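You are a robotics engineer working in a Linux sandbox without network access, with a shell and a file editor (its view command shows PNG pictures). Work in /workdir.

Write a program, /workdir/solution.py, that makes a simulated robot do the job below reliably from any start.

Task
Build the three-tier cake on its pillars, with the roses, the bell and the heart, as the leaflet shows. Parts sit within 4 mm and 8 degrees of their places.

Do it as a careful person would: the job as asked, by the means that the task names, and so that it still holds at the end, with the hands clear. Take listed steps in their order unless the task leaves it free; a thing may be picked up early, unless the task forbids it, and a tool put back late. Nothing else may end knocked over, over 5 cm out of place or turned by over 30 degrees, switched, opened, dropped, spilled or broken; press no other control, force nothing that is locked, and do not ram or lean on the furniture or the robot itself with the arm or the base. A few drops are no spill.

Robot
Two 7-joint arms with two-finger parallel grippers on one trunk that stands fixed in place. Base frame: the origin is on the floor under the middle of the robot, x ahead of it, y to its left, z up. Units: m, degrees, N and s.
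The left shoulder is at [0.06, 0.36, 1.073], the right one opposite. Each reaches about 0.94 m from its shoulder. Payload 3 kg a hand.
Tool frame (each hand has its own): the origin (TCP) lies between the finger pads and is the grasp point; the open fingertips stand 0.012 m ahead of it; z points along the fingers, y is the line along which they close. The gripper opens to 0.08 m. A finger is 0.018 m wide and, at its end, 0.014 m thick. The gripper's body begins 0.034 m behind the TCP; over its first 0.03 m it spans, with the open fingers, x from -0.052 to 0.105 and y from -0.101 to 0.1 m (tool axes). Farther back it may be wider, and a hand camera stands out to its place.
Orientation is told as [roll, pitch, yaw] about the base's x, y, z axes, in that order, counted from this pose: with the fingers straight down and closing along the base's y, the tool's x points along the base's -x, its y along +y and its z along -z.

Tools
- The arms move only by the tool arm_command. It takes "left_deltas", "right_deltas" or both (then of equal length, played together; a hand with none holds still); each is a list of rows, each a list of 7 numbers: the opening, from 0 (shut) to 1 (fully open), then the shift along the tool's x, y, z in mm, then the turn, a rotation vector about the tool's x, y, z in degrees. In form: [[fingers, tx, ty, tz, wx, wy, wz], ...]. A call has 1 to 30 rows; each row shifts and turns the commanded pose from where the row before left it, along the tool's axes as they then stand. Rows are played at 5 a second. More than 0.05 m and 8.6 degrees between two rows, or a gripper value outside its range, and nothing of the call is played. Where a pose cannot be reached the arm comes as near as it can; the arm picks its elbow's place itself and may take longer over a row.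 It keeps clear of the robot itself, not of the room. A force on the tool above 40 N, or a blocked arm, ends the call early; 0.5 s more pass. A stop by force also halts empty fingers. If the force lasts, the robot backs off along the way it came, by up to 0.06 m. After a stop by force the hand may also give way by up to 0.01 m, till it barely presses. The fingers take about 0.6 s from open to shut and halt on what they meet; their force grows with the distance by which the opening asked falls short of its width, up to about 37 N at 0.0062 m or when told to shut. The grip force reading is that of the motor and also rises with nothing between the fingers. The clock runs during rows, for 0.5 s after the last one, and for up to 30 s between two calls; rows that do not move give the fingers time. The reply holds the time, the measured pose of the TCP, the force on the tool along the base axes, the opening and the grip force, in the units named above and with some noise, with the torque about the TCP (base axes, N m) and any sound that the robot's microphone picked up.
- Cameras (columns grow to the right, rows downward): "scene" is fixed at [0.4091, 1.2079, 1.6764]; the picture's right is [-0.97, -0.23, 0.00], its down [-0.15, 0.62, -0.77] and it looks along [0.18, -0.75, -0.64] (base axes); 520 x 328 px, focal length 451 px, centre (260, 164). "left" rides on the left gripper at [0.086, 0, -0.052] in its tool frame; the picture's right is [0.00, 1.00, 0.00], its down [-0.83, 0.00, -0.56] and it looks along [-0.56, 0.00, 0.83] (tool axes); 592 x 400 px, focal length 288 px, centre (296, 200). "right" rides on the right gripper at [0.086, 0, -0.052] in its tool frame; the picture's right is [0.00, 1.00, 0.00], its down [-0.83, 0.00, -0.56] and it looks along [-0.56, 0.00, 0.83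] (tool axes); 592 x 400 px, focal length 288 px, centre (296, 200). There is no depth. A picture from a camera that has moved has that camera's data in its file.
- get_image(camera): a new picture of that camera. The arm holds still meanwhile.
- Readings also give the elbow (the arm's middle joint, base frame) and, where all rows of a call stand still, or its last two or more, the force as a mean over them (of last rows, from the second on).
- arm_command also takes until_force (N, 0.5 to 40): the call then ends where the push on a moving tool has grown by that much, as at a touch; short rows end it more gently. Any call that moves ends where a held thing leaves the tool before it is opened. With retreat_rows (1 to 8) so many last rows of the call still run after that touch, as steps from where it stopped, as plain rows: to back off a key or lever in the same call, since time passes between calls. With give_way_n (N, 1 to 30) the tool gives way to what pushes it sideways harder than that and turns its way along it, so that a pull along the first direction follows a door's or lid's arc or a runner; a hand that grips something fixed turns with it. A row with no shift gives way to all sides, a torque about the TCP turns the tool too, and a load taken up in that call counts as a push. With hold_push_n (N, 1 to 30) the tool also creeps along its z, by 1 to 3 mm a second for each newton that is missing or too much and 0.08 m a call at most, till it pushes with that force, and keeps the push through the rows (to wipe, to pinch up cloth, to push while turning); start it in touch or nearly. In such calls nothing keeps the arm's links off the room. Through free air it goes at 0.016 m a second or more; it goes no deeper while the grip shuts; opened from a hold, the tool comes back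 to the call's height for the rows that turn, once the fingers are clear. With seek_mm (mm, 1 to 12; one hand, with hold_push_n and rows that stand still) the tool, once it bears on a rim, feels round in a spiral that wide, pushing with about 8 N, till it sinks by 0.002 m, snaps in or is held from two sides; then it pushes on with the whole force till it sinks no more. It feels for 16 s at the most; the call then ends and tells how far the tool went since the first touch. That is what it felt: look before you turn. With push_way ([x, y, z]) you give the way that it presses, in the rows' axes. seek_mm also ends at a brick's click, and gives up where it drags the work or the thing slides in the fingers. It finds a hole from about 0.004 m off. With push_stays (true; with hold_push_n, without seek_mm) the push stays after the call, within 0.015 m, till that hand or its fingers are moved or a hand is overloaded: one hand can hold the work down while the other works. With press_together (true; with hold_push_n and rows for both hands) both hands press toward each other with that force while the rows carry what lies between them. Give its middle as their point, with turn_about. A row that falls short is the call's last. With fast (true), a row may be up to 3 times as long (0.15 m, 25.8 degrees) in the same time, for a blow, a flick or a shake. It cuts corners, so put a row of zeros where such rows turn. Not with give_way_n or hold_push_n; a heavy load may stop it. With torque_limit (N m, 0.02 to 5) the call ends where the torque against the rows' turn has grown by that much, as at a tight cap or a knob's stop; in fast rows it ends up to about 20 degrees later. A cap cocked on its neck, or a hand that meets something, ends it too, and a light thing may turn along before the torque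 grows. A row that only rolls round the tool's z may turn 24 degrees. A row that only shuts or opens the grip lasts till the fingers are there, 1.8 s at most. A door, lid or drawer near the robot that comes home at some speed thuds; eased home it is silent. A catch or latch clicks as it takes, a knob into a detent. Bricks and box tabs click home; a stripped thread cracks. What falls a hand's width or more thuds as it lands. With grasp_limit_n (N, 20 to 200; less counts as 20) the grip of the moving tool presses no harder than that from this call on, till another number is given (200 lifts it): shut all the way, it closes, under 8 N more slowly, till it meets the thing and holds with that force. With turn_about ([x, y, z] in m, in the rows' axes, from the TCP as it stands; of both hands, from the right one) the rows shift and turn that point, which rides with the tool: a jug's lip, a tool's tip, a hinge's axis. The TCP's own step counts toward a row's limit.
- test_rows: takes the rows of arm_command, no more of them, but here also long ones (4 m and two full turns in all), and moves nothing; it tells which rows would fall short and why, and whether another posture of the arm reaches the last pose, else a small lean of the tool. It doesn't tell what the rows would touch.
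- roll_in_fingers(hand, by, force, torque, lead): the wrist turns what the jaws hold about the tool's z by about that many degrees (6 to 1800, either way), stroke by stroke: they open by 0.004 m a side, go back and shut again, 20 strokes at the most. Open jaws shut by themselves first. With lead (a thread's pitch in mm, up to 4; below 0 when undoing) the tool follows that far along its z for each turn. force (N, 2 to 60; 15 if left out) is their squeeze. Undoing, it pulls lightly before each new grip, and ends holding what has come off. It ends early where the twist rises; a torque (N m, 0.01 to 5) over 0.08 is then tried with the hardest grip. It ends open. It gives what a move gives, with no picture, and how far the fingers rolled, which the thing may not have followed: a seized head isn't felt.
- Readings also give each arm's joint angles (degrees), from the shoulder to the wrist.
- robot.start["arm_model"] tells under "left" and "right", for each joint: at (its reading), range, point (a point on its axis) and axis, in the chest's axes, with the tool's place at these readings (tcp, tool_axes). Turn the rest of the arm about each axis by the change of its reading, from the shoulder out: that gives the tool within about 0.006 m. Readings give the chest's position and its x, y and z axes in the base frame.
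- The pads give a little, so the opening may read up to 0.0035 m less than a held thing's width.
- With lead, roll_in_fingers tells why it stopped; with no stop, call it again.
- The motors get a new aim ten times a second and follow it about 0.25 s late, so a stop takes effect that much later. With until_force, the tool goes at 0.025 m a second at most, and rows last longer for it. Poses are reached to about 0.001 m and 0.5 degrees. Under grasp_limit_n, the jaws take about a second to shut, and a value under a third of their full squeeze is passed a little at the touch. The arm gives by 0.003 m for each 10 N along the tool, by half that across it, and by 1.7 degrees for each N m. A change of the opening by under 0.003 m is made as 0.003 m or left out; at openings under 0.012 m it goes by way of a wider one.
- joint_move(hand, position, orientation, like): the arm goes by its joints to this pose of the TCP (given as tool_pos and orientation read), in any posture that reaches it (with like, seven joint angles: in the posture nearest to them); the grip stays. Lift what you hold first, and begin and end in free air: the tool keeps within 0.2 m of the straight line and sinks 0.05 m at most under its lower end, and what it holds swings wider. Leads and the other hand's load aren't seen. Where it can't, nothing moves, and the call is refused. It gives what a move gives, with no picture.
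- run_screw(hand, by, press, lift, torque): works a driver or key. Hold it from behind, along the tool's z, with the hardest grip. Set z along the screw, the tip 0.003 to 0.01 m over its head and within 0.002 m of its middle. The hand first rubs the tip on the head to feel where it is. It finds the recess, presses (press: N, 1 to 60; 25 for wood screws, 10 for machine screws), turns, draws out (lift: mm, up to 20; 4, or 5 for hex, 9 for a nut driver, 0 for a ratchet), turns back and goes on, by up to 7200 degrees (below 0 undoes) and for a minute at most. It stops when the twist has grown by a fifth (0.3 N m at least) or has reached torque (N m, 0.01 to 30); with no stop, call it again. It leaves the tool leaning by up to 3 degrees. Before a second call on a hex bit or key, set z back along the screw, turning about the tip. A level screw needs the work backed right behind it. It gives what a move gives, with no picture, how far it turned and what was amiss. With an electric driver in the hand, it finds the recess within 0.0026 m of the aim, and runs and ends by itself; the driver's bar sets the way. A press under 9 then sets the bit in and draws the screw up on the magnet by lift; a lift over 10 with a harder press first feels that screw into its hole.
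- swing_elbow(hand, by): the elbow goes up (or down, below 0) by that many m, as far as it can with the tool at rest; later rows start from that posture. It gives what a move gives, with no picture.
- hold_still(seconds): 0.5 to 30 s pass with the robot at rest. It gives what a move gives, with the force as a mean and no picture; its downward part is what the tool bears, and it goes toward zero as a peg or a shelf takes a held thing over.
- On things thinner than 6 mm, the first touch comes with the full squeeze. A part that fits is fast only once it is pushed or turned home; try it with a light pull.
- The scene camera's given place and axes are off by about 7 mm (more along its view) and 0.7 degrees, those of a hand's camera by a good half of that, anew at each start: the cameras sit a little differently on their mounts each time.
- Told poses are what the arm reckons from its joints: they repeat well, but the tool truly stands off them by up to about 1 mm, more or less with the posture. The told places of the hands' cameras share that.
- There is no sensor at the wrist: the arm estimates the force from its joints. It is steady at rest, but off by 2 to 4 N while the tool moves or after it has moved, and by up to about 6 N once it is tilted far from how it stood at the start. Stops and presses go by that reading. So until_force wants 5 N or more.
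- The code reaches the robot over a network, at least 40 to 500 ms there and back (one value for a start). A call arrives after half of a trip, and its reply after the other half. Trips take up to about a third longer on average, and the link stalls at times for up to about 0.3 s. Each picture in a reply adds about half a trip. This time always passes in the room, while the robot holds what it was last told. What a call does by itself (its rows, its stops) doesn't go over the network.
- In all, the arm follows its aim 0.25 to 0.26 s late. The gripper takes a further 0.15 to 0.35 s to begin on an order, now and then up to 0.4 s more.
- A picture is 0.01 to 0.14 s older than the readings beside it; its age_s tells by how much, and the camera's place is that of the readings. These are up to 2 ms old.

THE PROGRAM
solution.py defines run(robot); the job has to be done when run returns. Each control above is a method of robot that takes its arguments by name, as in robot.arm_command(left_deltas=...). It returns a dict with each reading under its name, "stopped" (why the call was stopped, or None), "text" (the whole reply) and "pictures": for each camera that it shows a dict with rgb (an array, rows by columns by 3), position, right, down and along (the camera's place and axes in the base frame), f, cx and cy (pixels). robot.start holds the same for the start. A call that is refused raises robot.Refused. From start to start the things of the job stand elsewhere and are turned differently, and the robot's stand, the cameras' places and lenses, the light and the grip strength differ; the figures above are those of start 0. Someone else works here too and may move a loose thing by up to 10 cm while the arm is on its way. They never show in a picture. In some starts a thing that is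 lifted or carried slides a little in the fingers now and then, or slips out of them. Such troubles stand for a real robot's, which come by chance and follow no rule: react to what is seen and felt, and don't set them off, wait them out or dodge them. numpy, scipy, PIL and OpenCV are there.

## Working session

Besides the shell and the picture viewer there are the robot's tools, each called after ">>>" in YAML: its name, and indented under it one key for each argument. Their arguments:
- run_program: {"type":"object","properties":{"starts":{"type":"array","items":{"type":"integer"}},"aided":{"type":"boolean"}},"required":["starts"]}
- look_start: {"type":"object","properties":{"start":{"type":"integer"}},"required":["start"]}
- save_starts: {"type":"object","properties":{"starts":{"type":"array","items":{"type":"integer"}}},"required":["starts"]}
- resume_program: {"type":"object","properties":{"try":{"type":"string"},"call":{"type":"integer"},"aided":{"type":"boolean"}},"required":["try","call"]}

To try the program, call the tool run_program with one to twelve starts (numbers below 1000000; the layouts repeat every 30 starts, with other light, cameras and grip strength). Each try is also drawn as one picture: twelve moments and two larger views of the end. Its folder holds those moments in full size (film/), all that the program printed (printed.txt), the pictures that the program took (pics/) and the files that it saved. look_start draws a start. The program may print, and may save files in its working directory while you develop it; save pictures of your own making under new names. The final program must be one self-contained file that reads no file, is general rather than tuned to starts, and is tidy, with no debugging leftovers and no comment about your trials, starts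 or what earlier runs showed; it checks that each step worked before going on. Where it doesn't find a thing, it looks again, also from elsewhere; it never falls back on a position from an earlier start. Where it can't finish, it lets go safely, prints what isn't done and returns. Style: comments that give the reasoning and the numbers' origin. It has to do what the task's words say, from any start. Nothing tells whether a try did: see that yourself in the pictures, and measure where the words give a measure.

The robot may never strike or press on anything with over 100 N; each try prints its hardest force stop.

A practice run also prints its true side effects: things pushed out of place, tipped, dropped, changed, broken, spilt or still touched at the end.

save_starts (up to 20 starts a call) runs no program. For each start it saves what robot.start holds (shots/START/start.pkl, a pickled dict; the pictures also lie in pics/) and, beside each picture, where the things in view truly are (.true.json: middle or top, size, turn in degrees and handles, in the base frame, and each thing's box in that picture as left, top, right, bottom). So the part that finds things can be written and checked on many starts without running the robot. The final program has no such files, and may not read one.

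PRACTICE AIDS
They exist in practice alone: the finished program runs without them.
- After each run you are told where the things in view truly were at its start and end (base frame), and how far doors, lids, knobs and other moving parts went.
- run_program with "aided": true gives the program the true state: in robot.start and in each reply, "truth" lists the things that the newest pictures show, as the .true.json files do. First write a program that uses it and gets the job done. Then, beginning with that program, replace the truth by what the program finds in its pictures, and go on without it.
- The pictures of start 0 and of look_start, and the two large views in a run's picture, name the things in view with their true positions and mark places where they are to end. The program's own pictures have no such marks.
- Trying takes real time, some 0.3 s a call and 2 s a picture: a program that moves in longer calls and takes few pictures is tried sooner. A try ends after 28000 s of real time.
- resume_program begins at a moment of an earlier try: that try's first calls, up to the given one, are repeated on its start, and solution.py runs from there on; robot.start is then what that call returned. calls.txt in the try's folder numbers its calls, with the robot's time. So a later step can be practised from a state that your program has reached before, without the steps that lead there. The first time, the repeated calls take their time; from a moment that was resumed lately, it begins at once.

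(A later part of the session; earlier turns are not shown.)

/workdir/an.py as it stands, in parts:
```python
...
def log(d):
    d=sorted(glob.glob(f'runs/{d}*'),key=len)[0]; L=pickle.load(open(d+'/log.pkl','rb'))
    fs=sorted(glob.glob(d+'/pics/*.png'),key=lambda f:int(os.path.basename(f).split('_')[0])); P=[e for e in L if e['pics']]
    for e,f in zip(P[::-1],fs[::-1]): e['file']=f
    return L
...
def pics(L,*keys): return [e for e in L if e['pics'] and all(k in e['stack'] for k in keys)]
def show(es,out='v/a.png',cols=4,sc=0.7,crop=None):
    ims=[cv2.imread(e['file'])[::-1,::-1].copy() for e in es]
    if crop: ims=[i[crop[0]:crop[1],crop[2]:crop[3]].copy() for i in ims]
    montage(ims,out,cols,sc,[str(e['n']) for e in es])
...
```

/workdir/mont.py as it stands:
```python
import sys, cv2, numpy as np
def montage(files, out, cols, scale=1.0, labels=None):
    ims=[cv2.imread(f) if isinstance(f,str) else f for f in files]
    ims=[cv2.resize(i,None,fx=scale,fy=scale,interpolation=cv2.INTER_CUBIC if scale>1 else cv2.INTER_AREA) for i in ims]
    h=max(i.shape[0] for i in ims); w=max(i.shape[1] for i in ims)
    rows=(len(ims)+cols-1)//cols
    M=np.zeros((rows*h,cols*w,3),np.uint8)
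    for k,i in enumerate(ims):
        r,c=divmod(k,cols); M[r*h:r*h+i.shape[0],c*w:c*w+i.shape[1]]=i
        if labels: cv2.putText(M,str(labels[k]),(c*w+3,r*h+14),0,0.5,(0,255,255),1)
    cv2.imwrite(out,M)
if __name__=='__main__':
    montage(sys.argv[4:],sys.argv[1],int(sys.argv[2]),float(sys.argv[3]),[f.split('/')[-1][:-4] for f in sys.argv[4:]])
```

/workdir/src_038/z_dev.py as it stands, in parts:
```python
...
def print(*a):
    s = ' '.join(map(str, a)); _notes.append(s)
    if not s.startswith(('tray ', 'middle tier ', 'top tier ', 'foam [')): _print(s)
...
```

```bash
cd /workdir && cat fall.py t33.py src/x_drop.py src/x_pivot.py src/z_dev.py build.py ed.py an.py; ls runs | tail -5
```

```text
from core import *
# A part seen from the side, as (height over its tip, radius): three places on the stem, three on the head.
THIN = [(0.005, 0.0025), (0.011, 0.0025), (0.017, 0.0025)]
SIDE = {'large rose': THIN + [(0.029, 0.0125), (0.034, 0.015), (0.039, 0.015)],
        'small rose': THIN + [(0.028, 0.0095), (0.032, 0.011), (0.036, 0.011)],
        'bell': THIN + [(0.0245, 0.013), (0.031, 0.0105), (0.038, 0.009)],
        'heart': [(0.005, 0.0025), (0.014, 0.0025), (0.023, 0.0025), (0.049, 0.0135), (0.055, 0.018), (0.062, 0.02)],
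        'short pillar': [(0.007, 0.005), (0.018, 0.005), (0.029, 0.005), (0.039, 0.0083), (0.051, 0.008), (0.063, 0.0083)],
        'long pillar': [(0.007, 0.005), (0.025, 0.005), (0.043, 0.005), (0.054, 0.0098), (0.068, 0.0095), (0.082, 0.0098)]}
COLOUR = {'large rose': PINK, 'small rose': YELLOW, 'heart': YELLOW}

def unit(v): return v / np.linalg.norm(v, axis=-1, keepdims=True)

def tints(view):
    face = np.log(cv2.GaussianBlur(view.rgb.astype(np.float32), (0, 0), 0.6) + 10)
    return 2.5 * face - 1.5 * face.mean(2, keepdims=True)

def lookup(view, image, points):
    px = np.clip(view.pixels(points), -9, 9999).astype(np.float32).reshape(-1, 2)
    n = len(px); pad = -n % 1000
    px = np.vstack([px, np.zeros((pad, 2), np.float32)]).reshape(-1, 1000, 2)
    out = cv2.remap(image, px, None, cv2.INTER_LINEAR, borderMode=cv2.BORDER_REPLICATE)
    return out.reshape(n + pad, -1)[:n].reshape(*points.shape[:-1], -1)

def best_views(scores):
    s = np.sort(scores, axis=0)
    return (s[-2] + 0.5 * s[-1] + 0.5 * s[-3]) / 2

def fit(part, views, images, heads, stems, gap):
    h, r = np.array(SIDE[part.name]).T
    mid = h[4]
    axis = heads[:, None] + (mid - np.r_[h, 0.0])[:, None] * stems[:, None]
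    scores = []
    for view, image in zip(views, images):
        sight = unit(heads - view.at)
        side = unit(np.cross(stems, UP if part is HEART else sight) + 1e-9)
        ways = np.array([1, -1])[:, None, None, None]
        inner = lookup(view, image, axis[:, :6] + ways * np.maximum(r - gap - 0.0005, 0)[:, None] * side[:, None])
        outer = lookup(view, image, axis[:, :6] + ways * (r + gap)[:, None] * side[:, None])
        edge = np.minimum(np.linalg.norm(inner - outer, axis=-1), CAP)       # side, n, station
        along = unit(stems - (stems * sight).sum(1, keepdims=True) * sight + 1e-9)
        end = lookup(view, image, axis[:, 6] + (gap + 0.001) * along)
        stem = inner[:, :, :3].mean((0, 2))
        rough = np.linalg.norm(inner[:, :, :3] - stem[:, None], axis=-1).mean((0, 2))
        tip = np.minimum(np.linalg.norm(end - inner[:, :, 0].mean(0), axis=-1), CAP)
        groups = np.array([*(edge[:, :, :3].mean(2) - rough), *edge[:, :, 3:].mean(2), tip])
        white = np.clip(1.5 - np.ptp(stem, axis=1), 0.2, 1)
        scores.append(np.exp(np.log(np.maximum(groups, 0.01)).mean(0)) * white * view.shows(heads))
    return best_views(scores)
CAP = 0.6

def find_fallen(part, views, spots, rng=np.random.default_rng(0)):
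    images = [tints(v) for v in views]
    radius = SIDE[part.name][4][1]
    ang = np.radians(np.arange(0, 360, 45)); blob = []
    for view, image in zip(views, images):
        if part.name in COLOUR:
            blob.append(lookup(view, cv2.GaussianBlur(view.colour(COLOUR[part.name]), (0, 0), 4), spots)[:, 0])
        else:
            ring = (radius + 0.006) * (np.cos(ang)[:, None] * view.axes[:, 0] + np.sin(ang)[:, None] * view.axes[:, 1])
            d = np.linalg.norm(lookup(view, image, spots[:, None] + ring) - lookup(view, cv2.GaussianBlur(image, (0, 0), 2), spots)[:, None], axis=-1)
            blob.append(np.sort(np.minimum(d, CAP), axis=1)[:, 1:6].mean(1) * view.shows(spots))
    spots = spots[np.argsort(-best_views(blob))[:1500 if part.name not in COLOUR else 500]]
    ups = (-15, 0, 15) if part.hole == LARGE or part is HEART else range(-30, 91, 15)
    stems = np.array([spin('z', yaw) @ spin('y', -up)[:, 0] for up in ups
                      for yaw in np.linspace(0, 360, int((36 if len(ups) == 3 else 24) * np.cos(np.radians(up))) + 1, endpoint=False)])
    heads, stems = np.repeat(spots, len(stems), 0), np.tile(stems, (len(spots), 1))
    for gap, keep, jitter in ((0.0035, 300, 1), (0.003, 100, 0.7), (0.0022, 40, 0.5), (0.0015, 20, 0.3), (0.0015, 20, 0.15), (0.0015, 1, 0)):
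        score = fit(part, views, images, heads, stems, gap)
        top = np.argsort(-score)[:keep]
        heads = np.repeat(heads[top], 60, 0) + jitter * rng.normal(0, 0.002, (60 * keep, 3))
        stems = unit(np.repeat(stems[top], 60, 0) + jitter * rng.normal(0, 0.1, (60 * keep, 3)))
    return heads[0], stems[0], score.max()
from t32 import *
from fall import *
import time
def relief_of(st,taken):
    foam=Place(*st['foam']); cake=st['cake'][0]; table=st['table']
    def f(P):
        z=np.where(P[...,0]>st['edge'],table,0)
        z=np.where((abs(foam.local(P)[...,:2])<FOAM_HALF).all(-1),table+0.02,z)
        cyl=[(cake,0.12,table+0.006),(cake,0.097,table+0.0665)]+[(foam(*s),p.width/2,table+0.004+p.top) for p in PARTS for s in p.slots if s not in taken]
        for c,r,t in cyl: z=np.maximum(z,t*(np.hypot(P[...,0]-c[0],P[...,1]-c[1])<r))
        return z
    return f
if __name__=='__main__':
    ims=[];labs=[]; last=None
    Dr=drops('040'); order=[BELL,LARGE_ROSE,LONG_PILLAR,SMALL_ROSE,SHORT_PILLAR,HEART]
    for d,part,es,t,foam,cake,st in sorted(Dr,key=lambda x:(order.index(x[1]),int(x[0][9:]))):
        if len(sys.argv)>1 and part.name.replace(' ','')not in sys.argv[1]: continue
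        taken=[tuple(x[2][0]['loc']['slot']) for x in Dr if x[0]==d and order.index(x[1])<=order.index(part)]
        rel=relief_of(st,taken); views=[view(e) for e in es]
        g=np.arange(-0.15,0.15,0.003); P=np.stack(np.broadcast_arrays(st['dropped'][0]+g[:,None],st['dropped'][1]+g,0.0),-1).reshape(-1,3); P[:,2]=rel(P)
        P=P[(P[:,2]>0.7)&((P[:,2]<0.761)|(abs(P[:,2]-st['table']-0.0665)<0.0005))]
        r=0.004 if part is HEART else SIDE[part.name][4][1]-0.001
        P=np.vstack([P+UP*(r+dz) for dz in(0,0.005,0.011)])
        t0=time.time(); head,stem,sc=find_fallen(part,views,P); 
        h=SIDE[part.name][4][0]; c=head+stem*(h-part.top/2)
        err=f"{np.linalg.norm(c-t['centre'])*1000:.0f}mm t{90+np.degrees(np.arcsin(stem[2])):.0f}/{t['tilt']}" if t else f't{90+np.degrees(np.arcsin(stem[2])):.0f}'
        v=views[0]; im=v.rgb[...,::-1].copy(); p=v.pixels(np.array([head,head+stem*h])); m=p.mean(0)
        M=np.array([[-2,0,90+2*m[0]],[0,-2,90+2*m[1]]]); im=cv2.warpAffine(im,M,(180,180)); q=(p@M[:,:2].T+M[:,2]).astype(int)
        cv2.circle(im,tuple(q[0].tolist()),3,(0,0,255),-1); cv2.circle(im,tuple(q[1].tolist()),2,(0,255,0),-1)
        cv2.putText(im,f'{d[9:]} {sc:.2f} {err}',(2,12),0,0.42,(0,255,255),1); ims.append(im)
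    print(time.time()-t0)
    ims+=[ims[0]*0]*(-len(ims)%8)
    cv2.imwrite('v/a.png',np.vstack([np.hstack(ims[i:i+8]) for i in range(0,len(ims),8)]))

# ======== practice: let parts fall on purpose, and look at them ========
def _drop(self, part, slot, hole, rise, rng, turn=0):
    left = self.left
    lean = lean_for(self.foam(*slot), self.cake(*hole))
    tip = self.take(part, slot, turn, lean)
    axes = upright(self.cake.yaw + turn, lean); real = self.cake; self.cake = real.raised(rise)
    try:
        rows = left.rows(self.way_over(self.cake(*hole, HOVER) - axes @ tip, axes), 0.04)
        k = int(rng.integers(0, len(rows) - 2))
        for r in rows[k:]: r[0] = min(1, (part.width + 0.02) / 0.08)
        left.play(rows[:k + 3]); left.opening = FULL_OPENING; self.hanging = 0.012
        self.dropped = left.at.copy()
        z = max(0.95, self.cake.at[2] + 0.0725)
        for yaw in (0, 55, -55):
            self.travel(within_reach(at_height(self.dropped - 0.04 * heading(yaw), z)), upright(yaw))
            self.look()
    finally:
        self.cake = real
def _xsteps(self):
    rng = np.random.default_rng(int(self.left.at[0] * 1e5))
    def f(part, holes, rise, turn=0):
        def g():
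            i = int(rng.integers(len(part.slots)))
            try: _drop(self, part, part.slots[i], holes[i], rise, rng, turn)
            except Trouble as t:
                print(part.name, t); self.left.grip(0.06); self.left.shift(0.05 * UP)
        return part.name, g
    return [('survey', self.survey), ('foam', self.draw_foam_near), f(BELL, [(0, 0)], 0), f(LARGE_ROSE, BOTTOM_HOLES[4:8, :2], 0),
            f(LONG_PILLAR, BOTTOM_HOLES[:4, :2], 0), f(SMALL_ROSE, MIDDLE_HOLES[4:8, :2], 0.0877), f(SHORT_PILLAR, MIDDLE_HOLES[:4, :2], 0.0877),
            f(HEART, [(0, 0)], 0.167, -90)]
Job.steps = _xsteps

# ======== practice: turn parts in the fingers at the table's edge ========
def _shot(self):
    self.robot.get_image(camera='right')
def _pivot(self, part, slot):
    left = self.left
    tip = self.take(part, slot, 0, lean_for(self.foam(*slot)))
    L = part.grip; r = 0.0025 if part.hole == SMALL else 0.005; y = 0.85
    spot = np.array([self.edge2 - r, y, self.table + L - 0.010])
    self.travel(np.array([0.5, 0.5, 1.0]), upright(-90))
    self.travel(spot - [0.003, 0, -0.03], upright(-180))
    left.move((spot - [0.003, 0, 0], upright(-180)), step=0.01)
    left.move((spot, upright(-180)), step=0.002)
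    print(part.name, 'out', left.play(left.rows([(spot, slanted(0, 25))], 0.01, 3)), left.force, left.width)
    left.move((left.at + [-0.02, 0, 0.1], left.axes), (np.array([0.5, y, 0.92]), upright(-180)), (np.array([0.5, y, 0.92]), upright(-90)), (np.array([0.5, y, 0.92]), upright(0)))
    self.look()
    t = 40; phi = 65 - t
    arc = [(np.array([self.edge2 - r - L * np.sin(np.radians(a)), y, self.table - 0.010 + L * np.cos(np.radians(a))]), upright(0, -t)) for a in np.linspace(phi + 15, 0, 6)]
    left.move((arc[0][0] + 0.04 * UP, arc[0][1]))
    left.move(arc[0], step=0.01)
    print('  arc', left.play(left.rows(arc, 0.002)), left.force)
    print('  turn', left.play(left.rows([(spot, upright(0))], 0.01, 3)), left.force, left.width)
    left.move((left.at + [-0.005, 0, 0], left.axes), (left.at + [-0.005, 0, 0.1], left.axes))
    self.look()
    axes = upright(self.foam.yaw, 0)
    self.travel(self.foam(*slot, HOVER + L), axes)
    view = self.look()
    off = find_tip(view, left.at - L * UP, part.hole); print('  tip off', (off * 1000).round(1))
    print('  in', self.enter(part, self.foam(*slot, 0.004 + L) - off, axes)); self.let_go(part)
def _xsteps(self):
    def edge():
        spot = np.array([self.edge, 0.85, self.table])
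        self.travel(spot + [0.03, 0, 0.2], upright(0, -30))
        self.edge2 = find_table_edge(self.look(), spot); print('edges', self.edge, self.edge2)
        # pictures of the left hand from the right one
        self.right.move((RIGHT_READY, upright(0)))
        self.right.play(self.right.rows([(np.array([0.47, -0.05, 1.08]), upright(90, 35))], 0.04))
        for yaw in (0, -90):
            self.travel(np.array([0.5, 0.28, 1.0]), upright(yaw)); _shot(self)
        self.right.move((RIGHT_PARK, upright(0)))
    def f(part):
        def g():
            try: _pivot(self, part, part.slots[0])
            except Trouble as t:
                print(part.name, t); self.left.grip(0.06); self.left.shift(0.05 * UP); self.park()
        return part.name, g
    return [('survey', self.survey), ('foam', self.draw_foam_near), ('edge', edge), f(BELL), f(LARGE_ROSE), f(LONG_PILLAR), f(SMALL_ROSE), f(SHORT_PILLAR), f(HEART._replace(width=0.04, grip=0.061))]
Job.steps = _xsteps


# ======== development hooks ========
import pickle as _pk, sys as _sys, traceback as _tb
_run = run
_print = print; _notes = []
def print(*a):
    s = ' '.join(map(str, a)); _notes.append(s)
    if not s.startswith(('tray ', 'middle tier ', 'top tier ', 'foam [')): _print(s)
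class _Spy:
    def __init__(s, robot):
        s._r = robot; s.start = robot.start; s.Refused = robot.Refused; s.log = []; s.n = 0; s.job = None
    def __getattr__(s, name):
        f = getattr(s._r, name)
        def call(**kw):
            s.n += 1
            fr = _sys._getframe(1); st = []
            while fr and fr.f_code.co_name != 'run':
                if fr.f_code.co_name not in ('<lambda>', 'play', 'call'): st.append(f'{fr.f_code.co_name}')
                fr = fr.f_back
            rep = f(**kw); j = s.job
            e = {k: v for k, v in rep.items() if k != 'pictures'}
            e.update(n=s.n, call=name, stack=st, kw=kw, pics={c: {k: v for k, v in p.items() if k != 'rgb'} for c, p in rep.get('pictures', {}).items()})
            if j:
                e['state'] = {k: ((v.at, v.yaw) if isinstance(v, Place) else v) for k, v in vars(j).items() if isinstance(v, (Place, float, np.ndarray, str, int))}
                e['hand'] = (j.left.at, j.left.axes, j.left.width)
                fr = _sys._getframe(1); e['loc'] = {}
                while fr and fr.f_code.co_name != 'run':
                    if 'cradle' in fr.f_locals: c = fr.f_locals['cradle']; e['cradle'] = (tuple(c.hold), c.aims)
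                    for k in ('part', 'slot', 'hole', 'tier', 'lean'):
                        if k in fr.f_locals and k not in e['loc']:
                            v = fr.f_locals[k]; e['loc'][k] = v.name if hasattr(v, 'name') else v
                    fr = fr.f_back
            s.log.append(e)
            if rep.get('stopped') and 'feel' not in st and 'enter' not in st: print(' ', s.n, st[1:3], e.get('loc', {}).get('part', ''), rep['stopped'][:70], np.round(rep.get('left_force', 0)))
            return rep
        return call
_init = Job.__init__
def _newinit(s, robot):
    _init(s, robot); robot.job = s
Job.__init__ = _newinit
_steps = Job.steps
def _newsteps(s):
    steps = _steps(s)
    if _RESUME:
        for k, v in _RESUME[1].items(): setattr(s, k, Place(*v) if isinstance(v, tuple) else v)
        s.holes = BOTTOM_HOLES if s.holes[0, 0] > 0.03 else MIDDLE_HOLES
        s.left.opening = min(s.left.width, 0.08); s.left.first_posture = [6, 7, 5, 120, 0, 53, 11]; s.right.first_posture = [6, -20, 7, 137, 3, 62, 11]
        steps = steps[_RESUME[0]:]
    def wrap(name, f):
        def g():
            s.step = name
            f()
        return name, g
    return [wrap(*x) for x in steps[:_LAST]]
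Job.steps = _newsteps
def run(robot):
    spy = _Spy(robot)
    try: _run(spy)
    except Exception: print(_tb.format_exc()[-900:])
    open('notes.txt', 'w').write('\n'.join(_notes))
    _pk.dump(spy.log, open('log.pkl', 'wb')); print('calls', spy.n)
"""build.py [final | last=N | resume=DIR:stepindex]"""
import sys,pickle,numpy as np
a=dict(x.split('=') if '=' in x else (x,1) for x in sys.argv[1:])
s=''.join(open(f'src/{n}.py').read() for n in ('a_base','b_see','c_move','d_job'))
open('core.py','w').write(s)
if 'x' in a: s+=open(f"src/x_{a['x']}.py").read()
if 'final' not in a:
    res=None
    if 'resume' in a:
        d,k=a['resume'].split(':'); k=int(k); log=pickle.load(open(f'runs/{d}/log.pkl','rb'))
        names=list(dict.fromkeys(e['state']['step'] for e in log))
        i=[e['state']['step'] for e in log].index(names[k]); res=(k+int(a.get('off',0)),log[i]['state']); print('resume at call',log[i]['n']-1,names[k])
    s+=f"\nfrom numpy import array\n_RESUME={res!r}\n_LAST={a.get('last')}\n"+open('src/z_dev.py').read()
open('solution.py','w').write(s); compile(s,'s','exec')
A,B,C,D,Z=[f'/workdir/src/{n}.py' for n in ('a_base','b_see','c_move','d_job','z_dev')]
def sub(f,a,b):
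    s=open(f).read(); assert s.count(a)==1,(s.count(a),a); open(f,'w').write(s.replace(a,b))
def between(f,a,b,new):
    s=open(f).read(); assert s.count(a)==1,(s.count(a),a); i=s.index(a); j=s.index(b,i+1) if b else len(s); open(f,'w').write(s[:i]+new+s[j:])
import pickle,glob,os,cv2,numpy as np
from core import *
from mont import montage
np.set_printoptions(precision=4,suppress=True,linewidth=170)
def log(d):
    d=sorted(glob.glob(f'runs/{d}*'),key=len)[0]; L=pickle.load(open(d+'/log.pkl','rb'))
    fs=sorted(glob.glob(d+'/pics/*.png'),key=lambda f:int(os.path.basename(f).split('_')[0])); P=[e for e in L if e['pics']]
    for e,f in zip(P[::-1],fs[::-1]): e['file']=f
    return L
def view(e):
    c=list(e['pics'])[0]; return View(dict(e['pics'][c],rgb=cv2.imread(e['file'])[...,::-1].copy()),e['state']['mount'])
def pics(L,*keys): return [e for e in L if e['pics'] and all(k in e['stack'] for k in keys)]
def show(es,out='v/a.png',cols=4,sc=0.7,crop=None):
    ims=[cv2.imread(e['file'])[::-1,::-1].copy() for e in es]
    if crop: ims=[i[crop[0]:crop[1],crop[2]:crop[3]].copy() for i in ims]
    montage(ims,out,cols,sc,[str(e['n']) for e in es])
def truth(e,name): return [t for t in e.get('truth',[]) if name in t['name']]
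def pose(e,h): return np.array(e[h+'_tool_pos']),Rotation.from_euler('xyz',e[h+'_orientation'],degrees=True).as_matrix()@FINGERS_DOWN
def cradle_report(d,name):
    L=log(d)
    for e,f in zip(L,L[1:]):
        if 'cradle' in e and 'cradle' in f and e['stack'][0]=='go' and e['loc']['tier'].startswith(name) and truth(e,name+' cake'):
            t=truth(e,name+' cake')[0]; aims=f['cradle'][3]; o=''
            for h,a in zip(('left','right'),aims):
                p,R=pose(e,h); o+=f" {h[0]} {((p-a[0])*1000).round(1)} {np.degrees(Rotation.from_matrix(a[1].T@R).magnitude()):.1f} F{np.round(e[h+'_force']).astype(int)}"
            tier=MIDDLE if name=='middle' else TOP; rim=np.sqrt(tier.plate**2-tier.opening**2/4); a=aims[0]; z=a[1][:,2]*[1,1,0]; z/=np.linalg.norm(z)
            c=a[0]+a[1]@[0.009,0,0.012-tier.under+f['cradle'][2]]+rim*z+UP*(tier.height/2-FEET)
            print(e['n'],((t['centre']-c)*1000).round().astype(int),t['yaw'],t['tilt'],o,'j6',round(e['right_joint angles'][5]),(e['stopped'] or '')[:30])
TN={'large rose':'large sugar','small rose':'small sugar','bell':'bell','heart':'heart','short pillar':'short pillar','long pillar':'long pillar'}
def held(e):
    p,R,w=e['hand']; part=[q for q in PARTS if q.name==e['loc']['part']][0]
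    t=min(truth(e,TN[part.name]),key=lambda t:np.linalg.norm(t['centre']-p),default=None)
    if t is None or np.linalg.norm(t['centre']-p)>0.05: return None
    d=(t['centre']-(p-UP*(part.grip-part.top/2)))*1000; yaw=np.degrees(np.arctan2(-R[0,1],R[1,1]))
    return (spin('z',-yaw)@d).round().astype(int).tolist(),t['tilt']
040_start3
040_start7
041_start0
041_start10
042_start0
```

```bash
cd /workdir && cp -r src src_043 && python3 build.py && tail -3 solution.py
```

```text
    except Exception: print(_tb.format_exc()[-900:])
    open('notes.txt', 'w').write('\n'.join(_notes))
    _pk.dump(spy.log, open('log.pkl', 'wb')); print('calls', spy.n)
```

>>> run_program:
  starts: [72,73,74,75,76,77,78,79,80,81,82,83]

```text
start 72: the program ran to its end; ended at 980 s after 520 calls; force stops 0; side effects: none; picture: runs/043_start72/film.png
truly, at the start (base frame, m): bottom cake tier middle [0.727, 0.225, 0.773], turned -86.0 degrees; middle cake tier middle [0.647, 0.594, 0.794], turned -87.0 degrees; top cake tier middle [0.787, 0.501, 0.792], turned -87.0 degrees; large sugar rose middle [0.606, 0.021, 0.766], turned -89.0 degrees; small sugar rose middle [0.663, 0.022, 0.764], turned -89.0 degrees; short pillar middle [0.779, 0.024, 0.78], turned -89.0 degrees; long pillar middle [0.839, 0.025, 0.789], turned -89.0 degrees; large sugar rose middle [0.607, -0.041, 0.766], turned -89.0 degrees; small sugar rose middle [0.664, -0.04, 0.764], turned -89.0 degrees; short pillar middle [0.78, -0.038, 0.78], turned -89.0 degrees; long pillar middle [0.84, -0.037, 0.789], turned -89.0 degrees; large sugar rose middle [0.608, -0.103, 0.766], turned -89.0 degrees; small sugar rose middle [0.665, -0.102, 0.764], turned -89.0 degrees; short pillar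 middle [0.781, -0.1, 0.78], turned -89.0 degrees; long pillar middle [0.841, -0.099, 0.789], turned -89.0 degrees; large sugar rose middle [0.609, -0.165, 0.766], turned -89.0 degrees
truly, at the end (base frame, m): bottom cake tier middle [0.727, 0.225, 0.773], turned -86.0 degrees; middle cake tier middle [0.726, 0.225, 0.868], turned -86.0 degrees; top cake tier middle [0.726, 0.223, 0.949], turned -86.0 degrees; large sugar rose middle [0.722, 0.297, 0.806], turned -87.0 degrees; large sugar rose middle [0.731, 0.154, 0.806], turned -86.0 degrees; large sugar rose middle [0.654, 0.221, 0.806], turned -86.0 degrees; small sugar rose middle [0.678, 0.222, 0.893], turned -86.0 degrees; heart topper middle [0.726, 0.223, 0.982], turned -87.0 degrees
The heart has missed its hole and is aimed again.
The heart has missed its hole and is aimed again.
The cake is built.
calls 520

start 73: the program ran to its end; ended at 839 s after 507 calls; force stops 0; side effects: none; picture: runs/043_start73/film.png
truly, at the start (base frame, m): bottom cake tier middle [0.719, 0.188, 0.773], turned -96.0 degrees; middle cake tier middle [0.728, 0.597, 0.794], turned -87.0 degrees; top cake tier middle [0.868, 0.503, 0.792], turned -87.0 degrees; large sugar rose middle [0.608, -0.011, 0.766], turned -88.0 degrees; small sugar rose middle [0.665, -0.009, 0.764], turned -88.0 degrees; short pillar middle [0.781, -0.006, 0.78], turned -88.0 degrees; long pillar middle [0.841, -0.004, 0.789], turned -88.0 degrees; large sugar rose middle [0.61, -0.073, 0.766], turned -88.0 degrees; small sugar rose middle [0.667, -0.071, 0.764], turned -88.0 degrees; short pillar middle [0.783, -0.068, 0.78], turned -88.0 degrees; long pillar middle [0.843, -0.066, 0.789], turned -88.0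 degrees; large sugar rose middle [0.612, -0.135, 0.766], turned -88.0 degrees; small sugar rose middle [0.669, -0.133, 0.764], turned -88.0 degrees; short pillar middle [0.785, -0.13, 0.78], turned -88.0 degrees; long pillar middle [0.845, -0.128, 0.789], turned -88.0 degrees; large sugar rose middle [0.614, -0.197, 0.766], turned -88.0 degrees
truly, at the end (base frame, m): bottom cake tier middle [0.719, 0.188, 0.773], turned -96.0 degrees; middle cake tier middle [0.719, 0.189, 0.868], turned -96.0 degrees; top cake tier middle [0.718, 0.189, 0.949], turned -97.0 degrees; large sugar rose middle [0.726, 0.26, 0.806], turned -96.0 degrees; small sugar rose middle [0.724, 0.236, 0.893], turned -96.0 degrees; short pillar middle [0.698, 0.215, 0.895], turned -98.0 degrees; large sugar rose middle [0.712, 0.116, 0.806], turned -96.0 degrees; long pillar middle [0.687, 0.227, 0.802], turned -92.0 degrees; large sugar rose middle [0.648, 0.195, 0.806], turned -96.0 degrees; small sugar rose middle [0.672, 0.194, 0.893], turned -96.0 degrees; heart topper middle [0.718, 0.189, 0.982], turned -96.0 degrees
The cake is built.
calls 507

start 74: the program ran to its end; ended at 502 s after 295 calls; force stops 0; side effects: none; picture: runs/043_start74/film.png
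truly, at the start (base frame, m): bottom cake tier middle [0.748, 0.233, 0.773], turned -92.0 degrees; middle cake tier middle [0.712, 0.589, 0.794], turned -83.0 degrees; top cake tier middle [0.859, 0.508, 0.792], turned -83.0 degrees; large sugar rose middle [0.615, 0.029, 0.766], turned -91.0 degrees; small sugar rose middle [0.672, 0.029, 0.764], turned -91.0 degrees; short pillar middle [0.788, 0.027, 0.78], turned -91.0 degrees; long pillar middle [0.848, 0.025, 0.789], turned -91.0 degrees; large sugar rose middle [0.614, -0.033, 0.766], turned -91.0 degrees; small sugar rose middle [0.671, -0.033, 0.764], turned -91.0 degrees; short pillar middle [0.787, -0.035, 0.78], turned -91.0 degrees; long pillar middle [0.847, -0.036, 0.789], turned -91.0 degrees; large sugar rose middle [0.612, -0.095, 0.766], turned -91.0 degrees; small sugar rose middle [0.67, -0.095, 0.764], turned -91.0 degrees; short pillar middle [0.786, -0.097, 0.78], turned -91.0 degrees; long pillar middle [0.846, -0.098, 0.789], turned -91.0 degrees; large sugar rose middle [0.611, -0.156, 0.766], turned -91.0 degrees
truly, at the end (base frame, m): bottom cake tier middle [0.748, 0.233, 0.773], turned -92.0 degrees; middle cake tier middle [0.747, 0.234, 0.868], turned -92.0 degrees; top cake tier middle [0.677, 0.432, 0.792], turned -56.0 degrees; small sugar rose middle [0.762, 0.232, 0.913], turned -105.0 degrees; short pillar middle [0.682, 0.058, 0.78], turned -91.0 degrees; small sugar rose middle [0.565, -0.002, 0.764], turned -91.0 degrees; short pillar middle [0.681, -0.004, 0.78], turned -91.0 degrees; large sugar rose middle [0.746, 0.16, 0.806], turned -92.0 degrees; small sugar rose middle [0.564, -0.064, 0.764], turned -91.0 degrees; short pillar middle [0.68, -0.066, 0.78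], turned -91.0 degrees; large sugar rose middle [0.676, 0.235, 0.806], turned -92.0 degrees; small sugar rose middle [0.562, -0.125, 0.764], turned -91.0 degrees; short pillar middle [0.679, -0.128, 0.78], turned -91.0 degrees; heart topper middle [0.623, -0.098, 0.78], turned -91.0 degrees; tier tray middle [0.577, 0.437, 0.754], turned -56.0 degrees
The small rose has slipped out on the way and is looked for.
Stopped: the small rose has fallen. Not done: the small roses, the short pillars, the top tier, the heart, putting the tray back, putting the foam back, taking the hand away
calls 295

start 75: the program ran to its end; ended at 943 s after 517 calls; force stops 1, the hardest at 40 N; side effects: none; picture: runs/043_start75/film.png
truly, at the start (base frame, m): bottom cake tier middle [0.735, 0.214, 0.773], turned -98.0 degrees; middle cake tier middle [0.724, 0.563, 0.794], turned -94.0 degrees; top cake tier middle [0.852, 0.455, 0.792], turned -94.0 degrees; large sugar rose middle [0.603, -0.049, 0.766], turned -94.0 degrees; small sugar rose middle [0.66, -0.052, 0.764], turned -94.0 degrees; short pillar middle [0.776, -0.06, 0.78], turned -94.0 degrees; long pillar middle [0.836, -0.065, 0.789], turned -94.0 degrees; large sugar rose middle [0.599, -0.11, 0.766], turned -94.0 degrees; small sugar rose middle [0.656, -0.114, 0.764], turned -94.0 degrees; short pillar middle [0.772, -0.122, 0.78], turned -94.0 degrees; long pillar middle [0.831, -0.126, 0.789], turned -94.0 degrees; large sugar rose middle [0.594, -0.172, 0.766], turned -94.0 degrees; small sugar rose middle [0.651, -0.176, 0.764], turned -94.0 degrees; short pillar middle [0.767, -0.184, 0.78], turned -94.0 degrees; long pillar middle [0.827, -0.188, 0.789], turned -94.0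 degrees; large sugar rose middle [0.59, -0.234, 0.766], turned -94.0 degrees
truly, at the end (base frame, m): bottom cake tier middle [0.735, 0.214, 0.773], turned -98.0 degrees; middle cake tier middle [0.735, 0.214, 0.868], turned -99.0 degrees; top cake tier middle [0.736, 0.214, 0.949], turned -98.0 degrees; large sugar rose middle [0.746, 0.285, 0.806], turned -99.0 degrees; small sugar rose middle [0.742, 0.261, 0.893], turned -100.0 degrees; short pillar middle [0.715, 0.241, 0.895], turned -100.0 degrees; long pillar middle [0.705, 0.255, 0.802], turned -99.0 degrees; large sugar rose middle [0.664, 0.225, 0.806], turned -100.0 degrees; small sugar rose middle [0.687, 0.222, 0.893], turned -99.0 degrees; heart topper middle [0.736, 0.214, 0.982], turned -99.0 degrees
  499 ['move_tray', 'put_tray_back']  stopped in row 2 (left hand): the force on the tool passed its limit a [-2. -2.  1.]
The cake is built.
calls 517

start 76: the program ran to its end; ended at 929 s after 541 calls; force stops 0; side effects: none; picture: runs/043_start76/film.png
truly, at the start (base frame, m): bottom cake tier middle [0.742, 0.186, 0.773], turned -83.0 degrees; middle cake tier middle [0.685, 0.585, 0.794], turned -80.0 degrees; top cake tier middle [0.836, 0.512, 0.792], turned -80.0 degrees; large sugar rose middle [0.609, -0.046, 0.766], turned -88.0 degrees; small sugar rose middle [0.666, -0.044, 0.764], turned -88.0 degrees; short pillar middle [0.782, -0.041, 0.78], turned -88.0 degrees; long pillar middle [0.842, -0.039, 0.789], turned -88.0 degrees; large sugar rose middle [0.611, -0.108, 0.766], turned -88.0 degrees; small sugar rose middle [0.668, -0.106, 0.764], turned -88.0 degrees; short pillar middle [0.784, -0.103, 0.78], turned -88.0 degrees; long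 pillar middle [0.844, -0.101, 0.789], turned -88.0 degrees; large sugar rose middle [0.613, -0.17, 0.766], turned -88.0 degrees; small sugar rose middle [0.67, -0.168, 0.764], turned -88.0 degrees; short pillar middle [0.786, -0.165, 0.78], turned -88.0 degrees; long pillar middle [0.846, -0.163, 0.789], turned -88.0 degrees; large sugar rose middle [0.615, -0.232, 0.766], turned -88.0 degrees
truly, at the end (base frame, m): bottom cake tier middle [0.742, 0.186, 0.773], turned -83.0 degrees; middle cake tier middle [0.742, 0.187, 0.868], turned -82.0 degrees; top cake tier middle [0.744, 0.188, 0.949], turned -82.0 degrees; large sugar rose middle [0.733, 0.257, 0.806], turned -82.0 degrees; small sugar rose middle [0.736, 0.234, 0.893], turned -65.0 degrees; short pillar middle [0.716, 0.208, 0.895], turned -84.0 degrees; large sugar rose middle [0.751, 0.115, 0.806], turned -83.0 degrees; long pillar middle [0.702, 0.218, 0.802], turned -82.0 degrees; large sugar rose middle [0.671, 0.177, 0.806], turned -83.0 degrees; small sugar rose middle [0.695, 0.181, 0.893], turned -81.0 degrees; heart topper middle [0.744, 0.187, 0.982], turned -82.0 degrees
The heart has slipped at the lift and is taken again.
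The cake is built.
calls 541

start 77: the program ran to its end; ended at 1063 s after 516 calls; force stops 0; side effects: none; picture: runs/043_start77/film.png
truly, at the start (base frame, m): bottom cake tier middle [0.715, 0.208, 0.773], turned -105.0 degrees; middle cake tier middle [0.712, 0.59, 0.794], turned -99.0 degrees; top cake tier middle [0.83, 0.471, 0.792], turned -99.0 degrees; large sugar rose middle [0.583, -0.034, 0.766], turned -87.0 degrees; small sugar rose middle [0.64, -0.03, 0.764], turned -87.0 degrees; short pillar middle [0.755, -0.023, 0.78], turned -87.0 degrees; long pillar middle [0.815, -0.02, 0.789], turned -87.0 degrees; large sugar rose middle [0.586, -0.096, 0.766], turned -87.0 degrees; small sugar rose middle [0.643, -0.092, 0.764], turned -87.0 degrees; short pillar middle [0.759, -0.085, 0.78], turned -87.0 degrees; long pillar middle [0.819, -0.081, 0.789], turned -87.0 degrees; large sugar rose middle [0.59, -0.158, 0.766], turned -87.0 degrees; small sugar rose middle [0.647, -0.154, 0.764], turned -87.0 degrees; short pillar middle [0.763, -0.147, 0.78], turned -87.0 degrees; long pillar middle [0.823, -0.143, 0.789], turned -87.0 degrees; large sugar rose middle [0.594, -0.22, 0.766], turned -87.0 degrees
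truly, at the end (base frame, m): bottom cake tier middle [0.715, 0.208, 0.773], turned -105.0 degrees; middle cake tier middle [0.715, 0.209, 0.868], turned -105.0 degrees; top cake tier middle [0.714, 0.21, 0.949], turned -107.0 degrees; long pillar middle [0.759, 0.233, 0.802], turned -104.0 degrees; large sugar rose middle [0.734, 0.277, 0.806], turned -106.0 degrees; small sugar rose middle [0.727, 0.255, 0.893], turned -105.0 degrees; short pillar middle [0.699, 0.238, 0.895], turned -106.0 degrees; short pillar middle [0.686, 0.193, 0.895], turned -104.0 degrees; long pillar middle [0.69, 0.252, 0.802], turned -106.0 degrees; large sugar rose middle [0.646, 0.227, 0.806], turned -106.0 degrees; small sugar rose middle [0.669, 0.221, 0.893], turned -105.0 degrees; short pillar middle [0.744, 0.225, 0.895], turned -105.0 degrees; long pillar middle [0.671, 0.183, 0.802], turned -102.0 degrees; heart topper middle [0.714, 0.21, 0.982], turned -106.0 degrees
The cake is built.
calls 516

start 78: the program ran to its end; ended at 927 s after 518 calls; force stops 0; side effects: none; picture: runs/043_start78/film.png
truly, at the start (base frame, m): bottom cake tier middle [0.73, 0.215, 0.773], turned -87.0 degrees; middle cake tier middle [0.782, 0.604, 0.794], turned -107.0 degrees; top cake tier middle [0.883, 0.469, 0.792], turned -107.0 degrees; large sugar rose middle [0.579, -0.047, 0.766], turned -85.0 degrees; small sugar rose middle [0.636, -0.041, 0.764], turned -85.0 degrees; short pillar middle [0.751, -0.031, 0.78], turned -85.0 degrees; long pillar middle [0.811, -0.026, 0.789], turned -85.0 degrees; large sugar rose middle [0.584, -0.108, 0.766], turned -85.0 degrees; small sugar rose middle [0.641, -0.103, 0.764], turned -85.0 degrees; short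 pillar middle [0.756, -0.093, 0.78], turned -85.0 degrees; long pillar middle [0.816, -0.088, 0.789], turned -85.0 degrees; large sugar rose middle [0.589, -0.17, 0.766], turned -85.0 degrees; small sugar rose middle [0.646, -0.165, 0.764], turned -85.0 degrees; short pillar middle [0.762, -0.155, 0.78], turned -85.0 degrees; long pillar middle [0.821, -0.15, 0.789], turned -85.0 degrees; large sugar rose middle [0.594, -0.232, 0.766], turned -85.0 degrees
truly, at the end (base frame, m): bottom cake tier middle [0.73, 0.215, 0.773], turned -87.0 degrees; middle cake tier middle [0.73, 0.214, 0.868], turned -86.0 degrees; top cake tier middle [0.728, 0.215, 0.949], turned -87.0 degrees; large sugar rose middle [0.725, 0.287, 0.806], turned -87.0 degrees; large sugar rose middle [0.658, 0.211, 0.806], turned -86.0 degrees; small sugar rose middle [0.683, 0.212, 0.893], turned -86.0 degrees; heart topper middle [0.728, 0.215, 0.982], turned -87.0 degrees
The cake is built.
calls 518

start 79: the program ran to its end; ended at 876 s after 548 calls; force stops 0; side effects: none; picture: runs/043_start79/film.png
truly, at the start (base frame, m): bottom cake tier middle [0.745, 0.204, 0.773], turned -76.0 degrees; middle cake tier middle [0.664, 0.59, 0.794], turned -80.0 degrees; top cake tier middle [0.815, 0.515, 0.792], turned -80.0 degrees; large sugar rose middle [0.601, -0.017, 0.766], turned -92.0 degrees; small sugar rose middle [0.659, -0.019, 0.764], turned -92.0 degrees; short pillar middle [0.775, -0.023, 0.78], turned -92.0 degrees; long pillar middle [0.834, -0.025, 0.789], turned -92.0 degrees; large sugar rose middle [0.599, -0.079, 0.766], turned -92.0 degrees; small sugar rose middle [0.656, -0.081, 0.764], turned -92.0 degrees; short pillar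 middle [0.772, -0.085, 0.78], turned -92.0 degrees; long pillar middle [0.832, -0.087, 0.789], turned -92.0 degrees; large sugar rose middle [0.597, -0.141, 0.766], turned -92.0 degrees; small sugar rose middle [0.654, -0.143, 0.764], turned -92.0 degrees; short pillar middle [0.77, -0.146, 0.78], turned -92.0 degrees; long pillar middle [0.83, -0.148, 0.789], turned -92.0 degrees; large sugar rose middle [0.595, -0.203, 0.766], turned -92.0 degrees
truly, at the end (base frame, m): bottom cake tier middle [0.745, 0.204, 0.773], turned -76.0 degrees; middle cake tier middle [0.746, 0.204, 0.868], turned -76.0 degrees; top cake tier middle [0.747, 0.205, 0.949], turned -76.0 degrees; large sugar rose middle [0.728, 0.273, 0.806], turned -76.0 degrees; small sugar rose middle [0.735, 0.249, 0.893], turned -75.0 degrees; large sugar rose middle [0.762, 0.134, 0.806], turned -77.0 degrees; large sugar rose middle [0.675, 0.187, 0.806], turned -76.0 degrees; small sugar rose middle [0.7, 0.192, 0.893], turned -73.0 degrees; heart topper middle [0.748, 0.205, 0.982], turned -76.0 degrees
The cake is built.
calls 548

start 80: the program ran to its end; ended at 904 s after 525 calls; force stops 0; side effects: none; picture: runs/043_start80/film.png
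truly, at the start (base frame, m): bottom cake tier middle [0.747, 0.235, 0.773], turned -92.0 degrees; middle cake tier middle [0.661, 0.569, 0.794], turned -86.0 degrees; top cake tier middle [0.802, 0.477, 0.792], turned -86.0 degrees; large sugar rose middle [0.582, -0.005, 0.766], turned -91.0 degrees; small sugar rose middle [0.639, -0.005, 0.764], turned -91.0 degrees; short pillar middle [0.755, -0.007, 0.78], turned -91.0 degrees; long pillar middle [0.815, -0.008, 0.789], turned -91.0 degrees; large sugar rose middle [0.581, -0.067, 0.766], turned -91.0 degrees; small sugar rose middle [0.638, -0.067, 0.764], turned -91.0 degrees; short pillar middle [0.754, -0.069, 0.78], turned -91.0 degrees; long pillar middle [0.814, -0.07, 0.789], turned -91.0 degrees; large sugar rose middle [0.58, -0.129, 0.766], turned -91.0 degrees; small sugar rose middle [0.637, -0.129, 0.764], turned -91.0 degrees; short pillar middle [0.753, -0.131, 0.78], turned -91.0 degrees; long pillar middle [0.813, -0.132, 0.789], turned -91.0 degrees; large sugar rose middle [0.579, -0.191, 0.766], turned -91.0 degrees
truly, at the end (base frame, m): bottom cake tier middle [0.747, 0.235, 0.773], turned -92.0 degrees; middle cake tier middle [0.747, 0.235, 0.868], turned -92.0 degrees; top cake tier middle [0.745, 0.236, 0.949], turned -93.0 degrees; short pillar middle [0.769, 0.211, 0.895], turned -93.0 degrees; large sugar rose middle [0.744, 0.163, 0.806], turned -91.0 degrees; small sugar rose middle [0.745, 0.188, 0.893], turned -93.0 degrees; short pillar middle [0.722, 0.213, 0.895], turned -93.0 degrees; large sugar rose middle [0.675, 0.238, 0.806], turned -92.0 degrees; small sugar rose middle [0.699, 0.237, 0.893], turned -92.0 degrees; long pillar middle [0.709, 0.2, 0.802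], turned -94.0 degrees; heart topper middle [0.745, 0.236, 0.982], turned -91.0 degrees
The cake is built.
calls 525

start 81: the program ran to its end; ended at 926 s after 518 calls; force stops 0; side effects: none; picture: runs/043_start81/film.png
truly, at the start (base frame, m): bottom cake tier middle [0.761, 0.201, 0.773], turned -87.0 degrees; middle cake tier middle [0.705, 0.556, 0.794], turned -87.0 degrees; top cake tier middle [0.846, 0.464, 0.792], turned -87.0 degrees; large sugar rose middle [0.595, -0.026, 0.766], turned -84.0 degrees; small sugar rose middle [0.652, -0.019, 0.764], turned -84.0 degrees; short pillar middle [0.767, -0.007, 0.78], turned -84.0 degrees; long pillar middle [0.827, 0.0, 0.789], turned -84.0 degrees; large sugar rose middle [0.601, -0.087, 0.766], turned -84.0 degrees; small sugar rose middle [0.658, -0.081, 0.764], turned -84.0 degrees; short pillar middle [0.774, -0.068, 0.78], turned -84.0 degrees; long pillar middle [0.833, -0.062, 0.789], turned -84.0 degrees; large sugar rose middle [0.608, -0.149, 0.766], turned -84.0 degrees; small sugar rose middle [0.665, -0.142, 0.764], turned -84.0 degrees; short pillar middle [0.78, -0.13, 0.78], turned -84.0 degrees; long pillar middle [0.84, -0.124, 0.789], turned -84.0 degrees; large sugar rose middle [0.614, -0.211, 0.766], turned -84.0 degrees
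truly, at the end (base frame, m): bottom cake tier middle [0.761, 0.201, 0.773], turned -87.0 degrees; middle cake tier middle [0.761, 0.201, 0.868], turned -87.0 degrees; top cake tier middle [0.762, 0.202, 0.949], turned -86.0 degrees; large sugar rose middle [0.833, 0.204, 0.806], turned -88.0 degrees; long pillar middle [0.799, 0.167, 0.802], turned -86.0 degrees; large sugar rose middle [0.765, 0.129, 0.806], turned -87.0 degrees; large sugar rose middle [0.689, 0.198, 0.806], turned -86.0 degrees; small sugar rose middle [0.714, 0.199, 0.893], turned -88.0 degrees; heart topper middle [0.762, 0.202, 0.982], turned -89.0 degrees
The cake is built.
calls 518

start 82: the program ran to its end; ended at 941 s after 535 calls; force stops 0; side effects: none; picture: runs/043_start82/film.png
truly, at the start (base frame, m): bottom cake tier middle [0.746, 0.192, 0.773], turned -90.0 degrees; middle cake tier middle [0.768, 0.584, 0.794], turned -81.0 degrees; top cake tier middle [0.916, 0.506, 0.792], turned -81.0 degrees; large sugar rose middle [0.599, -0.022, 0.766], turned -87.0 degrees; small sugar rose middle [0.656, -0.018, 0.764], turned -87.0 degrees; short pillar middle [0.772, -0.011, 0.78], turned -87.0 degrees; long pillar middle [0.832, -0.008, 0.789], turned -87.0 degrees; large sugar rose middle [0.603, -0.084, 0.766], turned -87.0 degrees; small sugar rose middle [0.66, -0.08, 0.764], turned -87.0 degrees; short pillar middle [0.776, -0.073, 0.78], turned -87.0 degrees; long pillar middle [0.836, -0.07, 0.789], turned -87.0 degrees; large sugar rose middle [0.607, -0.146, 0.766], turned -87.0 degrees; small sugar rose middle [0.664, -0.142, 0.764], turned -87.0 degrees; short pillar middle [0.78, -0.135, 0.78], turned -87.0 degrees; long pillar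 middle [0.839, -0.131, 0.789], turned -87.0 degrees; large sugar rose middle [0.61, -0.208, 0.766], turned -87.0 degrees
truly, at the end (base frame, m): bottom cake tier middle [0.746, 0.192, 0.773], turned -90.0 degrees; middle cake tier middle [0.745, 0.193, 0.868], turned -89.0 degrees; top cake tier middle [0.746, 0.192, 0.949], turned -88.0 degrees; large sugar rose middle [0.818, 0.193, 0.806], turned -90.0 degrees; large sugar rose middle [0.745, 0.265, 0.806], turned -89.0 degrees; small sugar rose middle [0.744, 0.24, 0.893], turned -89.0 degrees; long pillar middle [0.782, 0.157, 0.802], turned -91.0 degrees; large sugar rose middle [0.746, 0.121, 0.806], turned -90.0 degrees; large sugar rose middle [0.674, 0.192, 0.806], turned -89.0 degrees; small sugar rose middle [0.698, 0.192, 0.893], turned -89.0 degrees; heart topper middle [0.746, 0.192, 0.982], turned -89.0 degrees
The cake is built.
calls 535

start 83: the program ran to its end; ended at 974 s after 509 calls; force stops 0; side effects: none; picture: runs/043_start83/film.png
truly, at the start (base frame, m): bottom cake tier middle [0.745, 0.206, 0.773], turned -93.0 degrees; middle cake tier middle [0.702, 0.557, 0.794], turned -100.0 degrees; top cake tier middle [0.819, 0.436, 0.792], turned -100.0 degrees; large sugar rose middle [0.592, -0.018, 0.766], turned -86.0 degrees; small sugar rose middle [0.649, -0.014, 0.764], turned -86.0 degrees; short pillar middle [0.765, -0.007, 0.78], turned -86.0 degrees; long pillar middle [0.824, -0.003, 0.789], turned -86.0 degrees; large sugar rose middle [0.596, -0.08, 0.766], turned -86.0 degrees; small sugar rose middle [0.653, -0.076, 0.764], turned -86.0 degrees; short pillar middle [0.768, -0.068, 0.78], turned -86.0 degrees; long pillar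 middle [0.828, -0.065, 0.789], turned -86.0 degrees; large sugar rose middle [0.599, -0.142, 0.766], turned -86.0 degrees; small sugar rose middle [0.656, -0.137, 0.764], turned -86.0 degrees; short pillar middle [0.772, -0.13, 0.78], turned -86.0 degrees; long pillar middle [0.832, -0.127, 0.789], turned -86.0 degrees; large sugar rose middle [0.603, -0.204, 0.766], turned -86.0 degrees
truly, at the end (base frame, m): bottom cake tier middle [0.745, 0.206, 0.773], turned -93.0 degrees; middle cake tier middle [0.744, 0.206, 0.868], turned -93.0 degrees; top cake tier middle [0.743, 0.206, 0.949], turned -91.0 degrees; long pillar middle [0.782, 0.24, 0.802], turned -93.0 degrees; large sugar rose middle [0.748, 0.279, 0.806], turned -94.0 degrees; small sugar rose middle [0.746, 0.254, 0.893], turned -93.0 degrees; short pillar middle [0.722, 0.231, 0.895], turned -93.0 degrees; long pillar middle [0.779, 0.168, 0.802], turned -94.0 degrees; large sugar rose middle [0.741, 0.135, 0.806], turned -93.0 degrees; long pillar middle [0.711, 0.244, 0.802], turned -93.0 degrees; large sugar rose middle [0.673, 0.21, 0.806], turned -93.0 degrees; small sugar rose middle [0.697, 0.209, 0.893], turned -92.0 degrees; short pillar middle [0.768, 0.229, 0.895], turned -94.0 degrees; heart topper middle [0.743, 0.206, 0.982], turned -93.0 degrees
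The cake is built.
calls 509
```

```bash
cd /workdir && cat > t40.py <<'E'
from an import *
L=log('043_start74')
for e in L[-22:]:
    print(e['n'],e['call'],e['stack'][:4],np.round(e['left_tool_pos'],3),round(e['left_width'],4),(e.get('stopped') or '')[:90], 'sound' in e.get('text','') or 'thud' in e.get('text',''))
show(pics(L)[-8:],cols=4,sc=0.7)
E
python3 t40.py
```

```text
274 arm_command ['move', 'settle', 'enter', 'insert'] [0.795 0.229 0.945] 0.0215  False
275 arm_command ['enter', 'insert', 'set_part', 'set_roses'] [0.795 0.229 0.926] 0.0215 stopped in row 22 (left hand): the force on the tool changed by as much as was asked; the  False
276 arm_command ['enter', 'insert', 'set_part', 'set_roses'] [0.795 0.229 0.926] 0.0215 stopped in row 5 (left hand): the force on the tool changed by as much as was asked; the c False
277 arm_command ['grip', 'let_go', 'insert', 'set_part'] [0.795 0.229 0.926] 0.0305  False
278 arm_command ['move', 'shift', 'let_go', 'insert'] [0.795 0.229 0.961] 0.0305  FalseTraceback (most recent call last):
  File "/workdir/t40.py", line 4, in <module>
    print(e['n'],e['call'],e['stack'][:4],np.round(e['left_tool_pos'],3),round(e['left_width'],4),(e.get('stopped') or '')[:90], 'sound' in e.get('text','') or 'thud' in e.get('text',''))
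                                                   ~^^^^^^^^^^^^^^^^^
KeyError: 'left_tool_pos'
```

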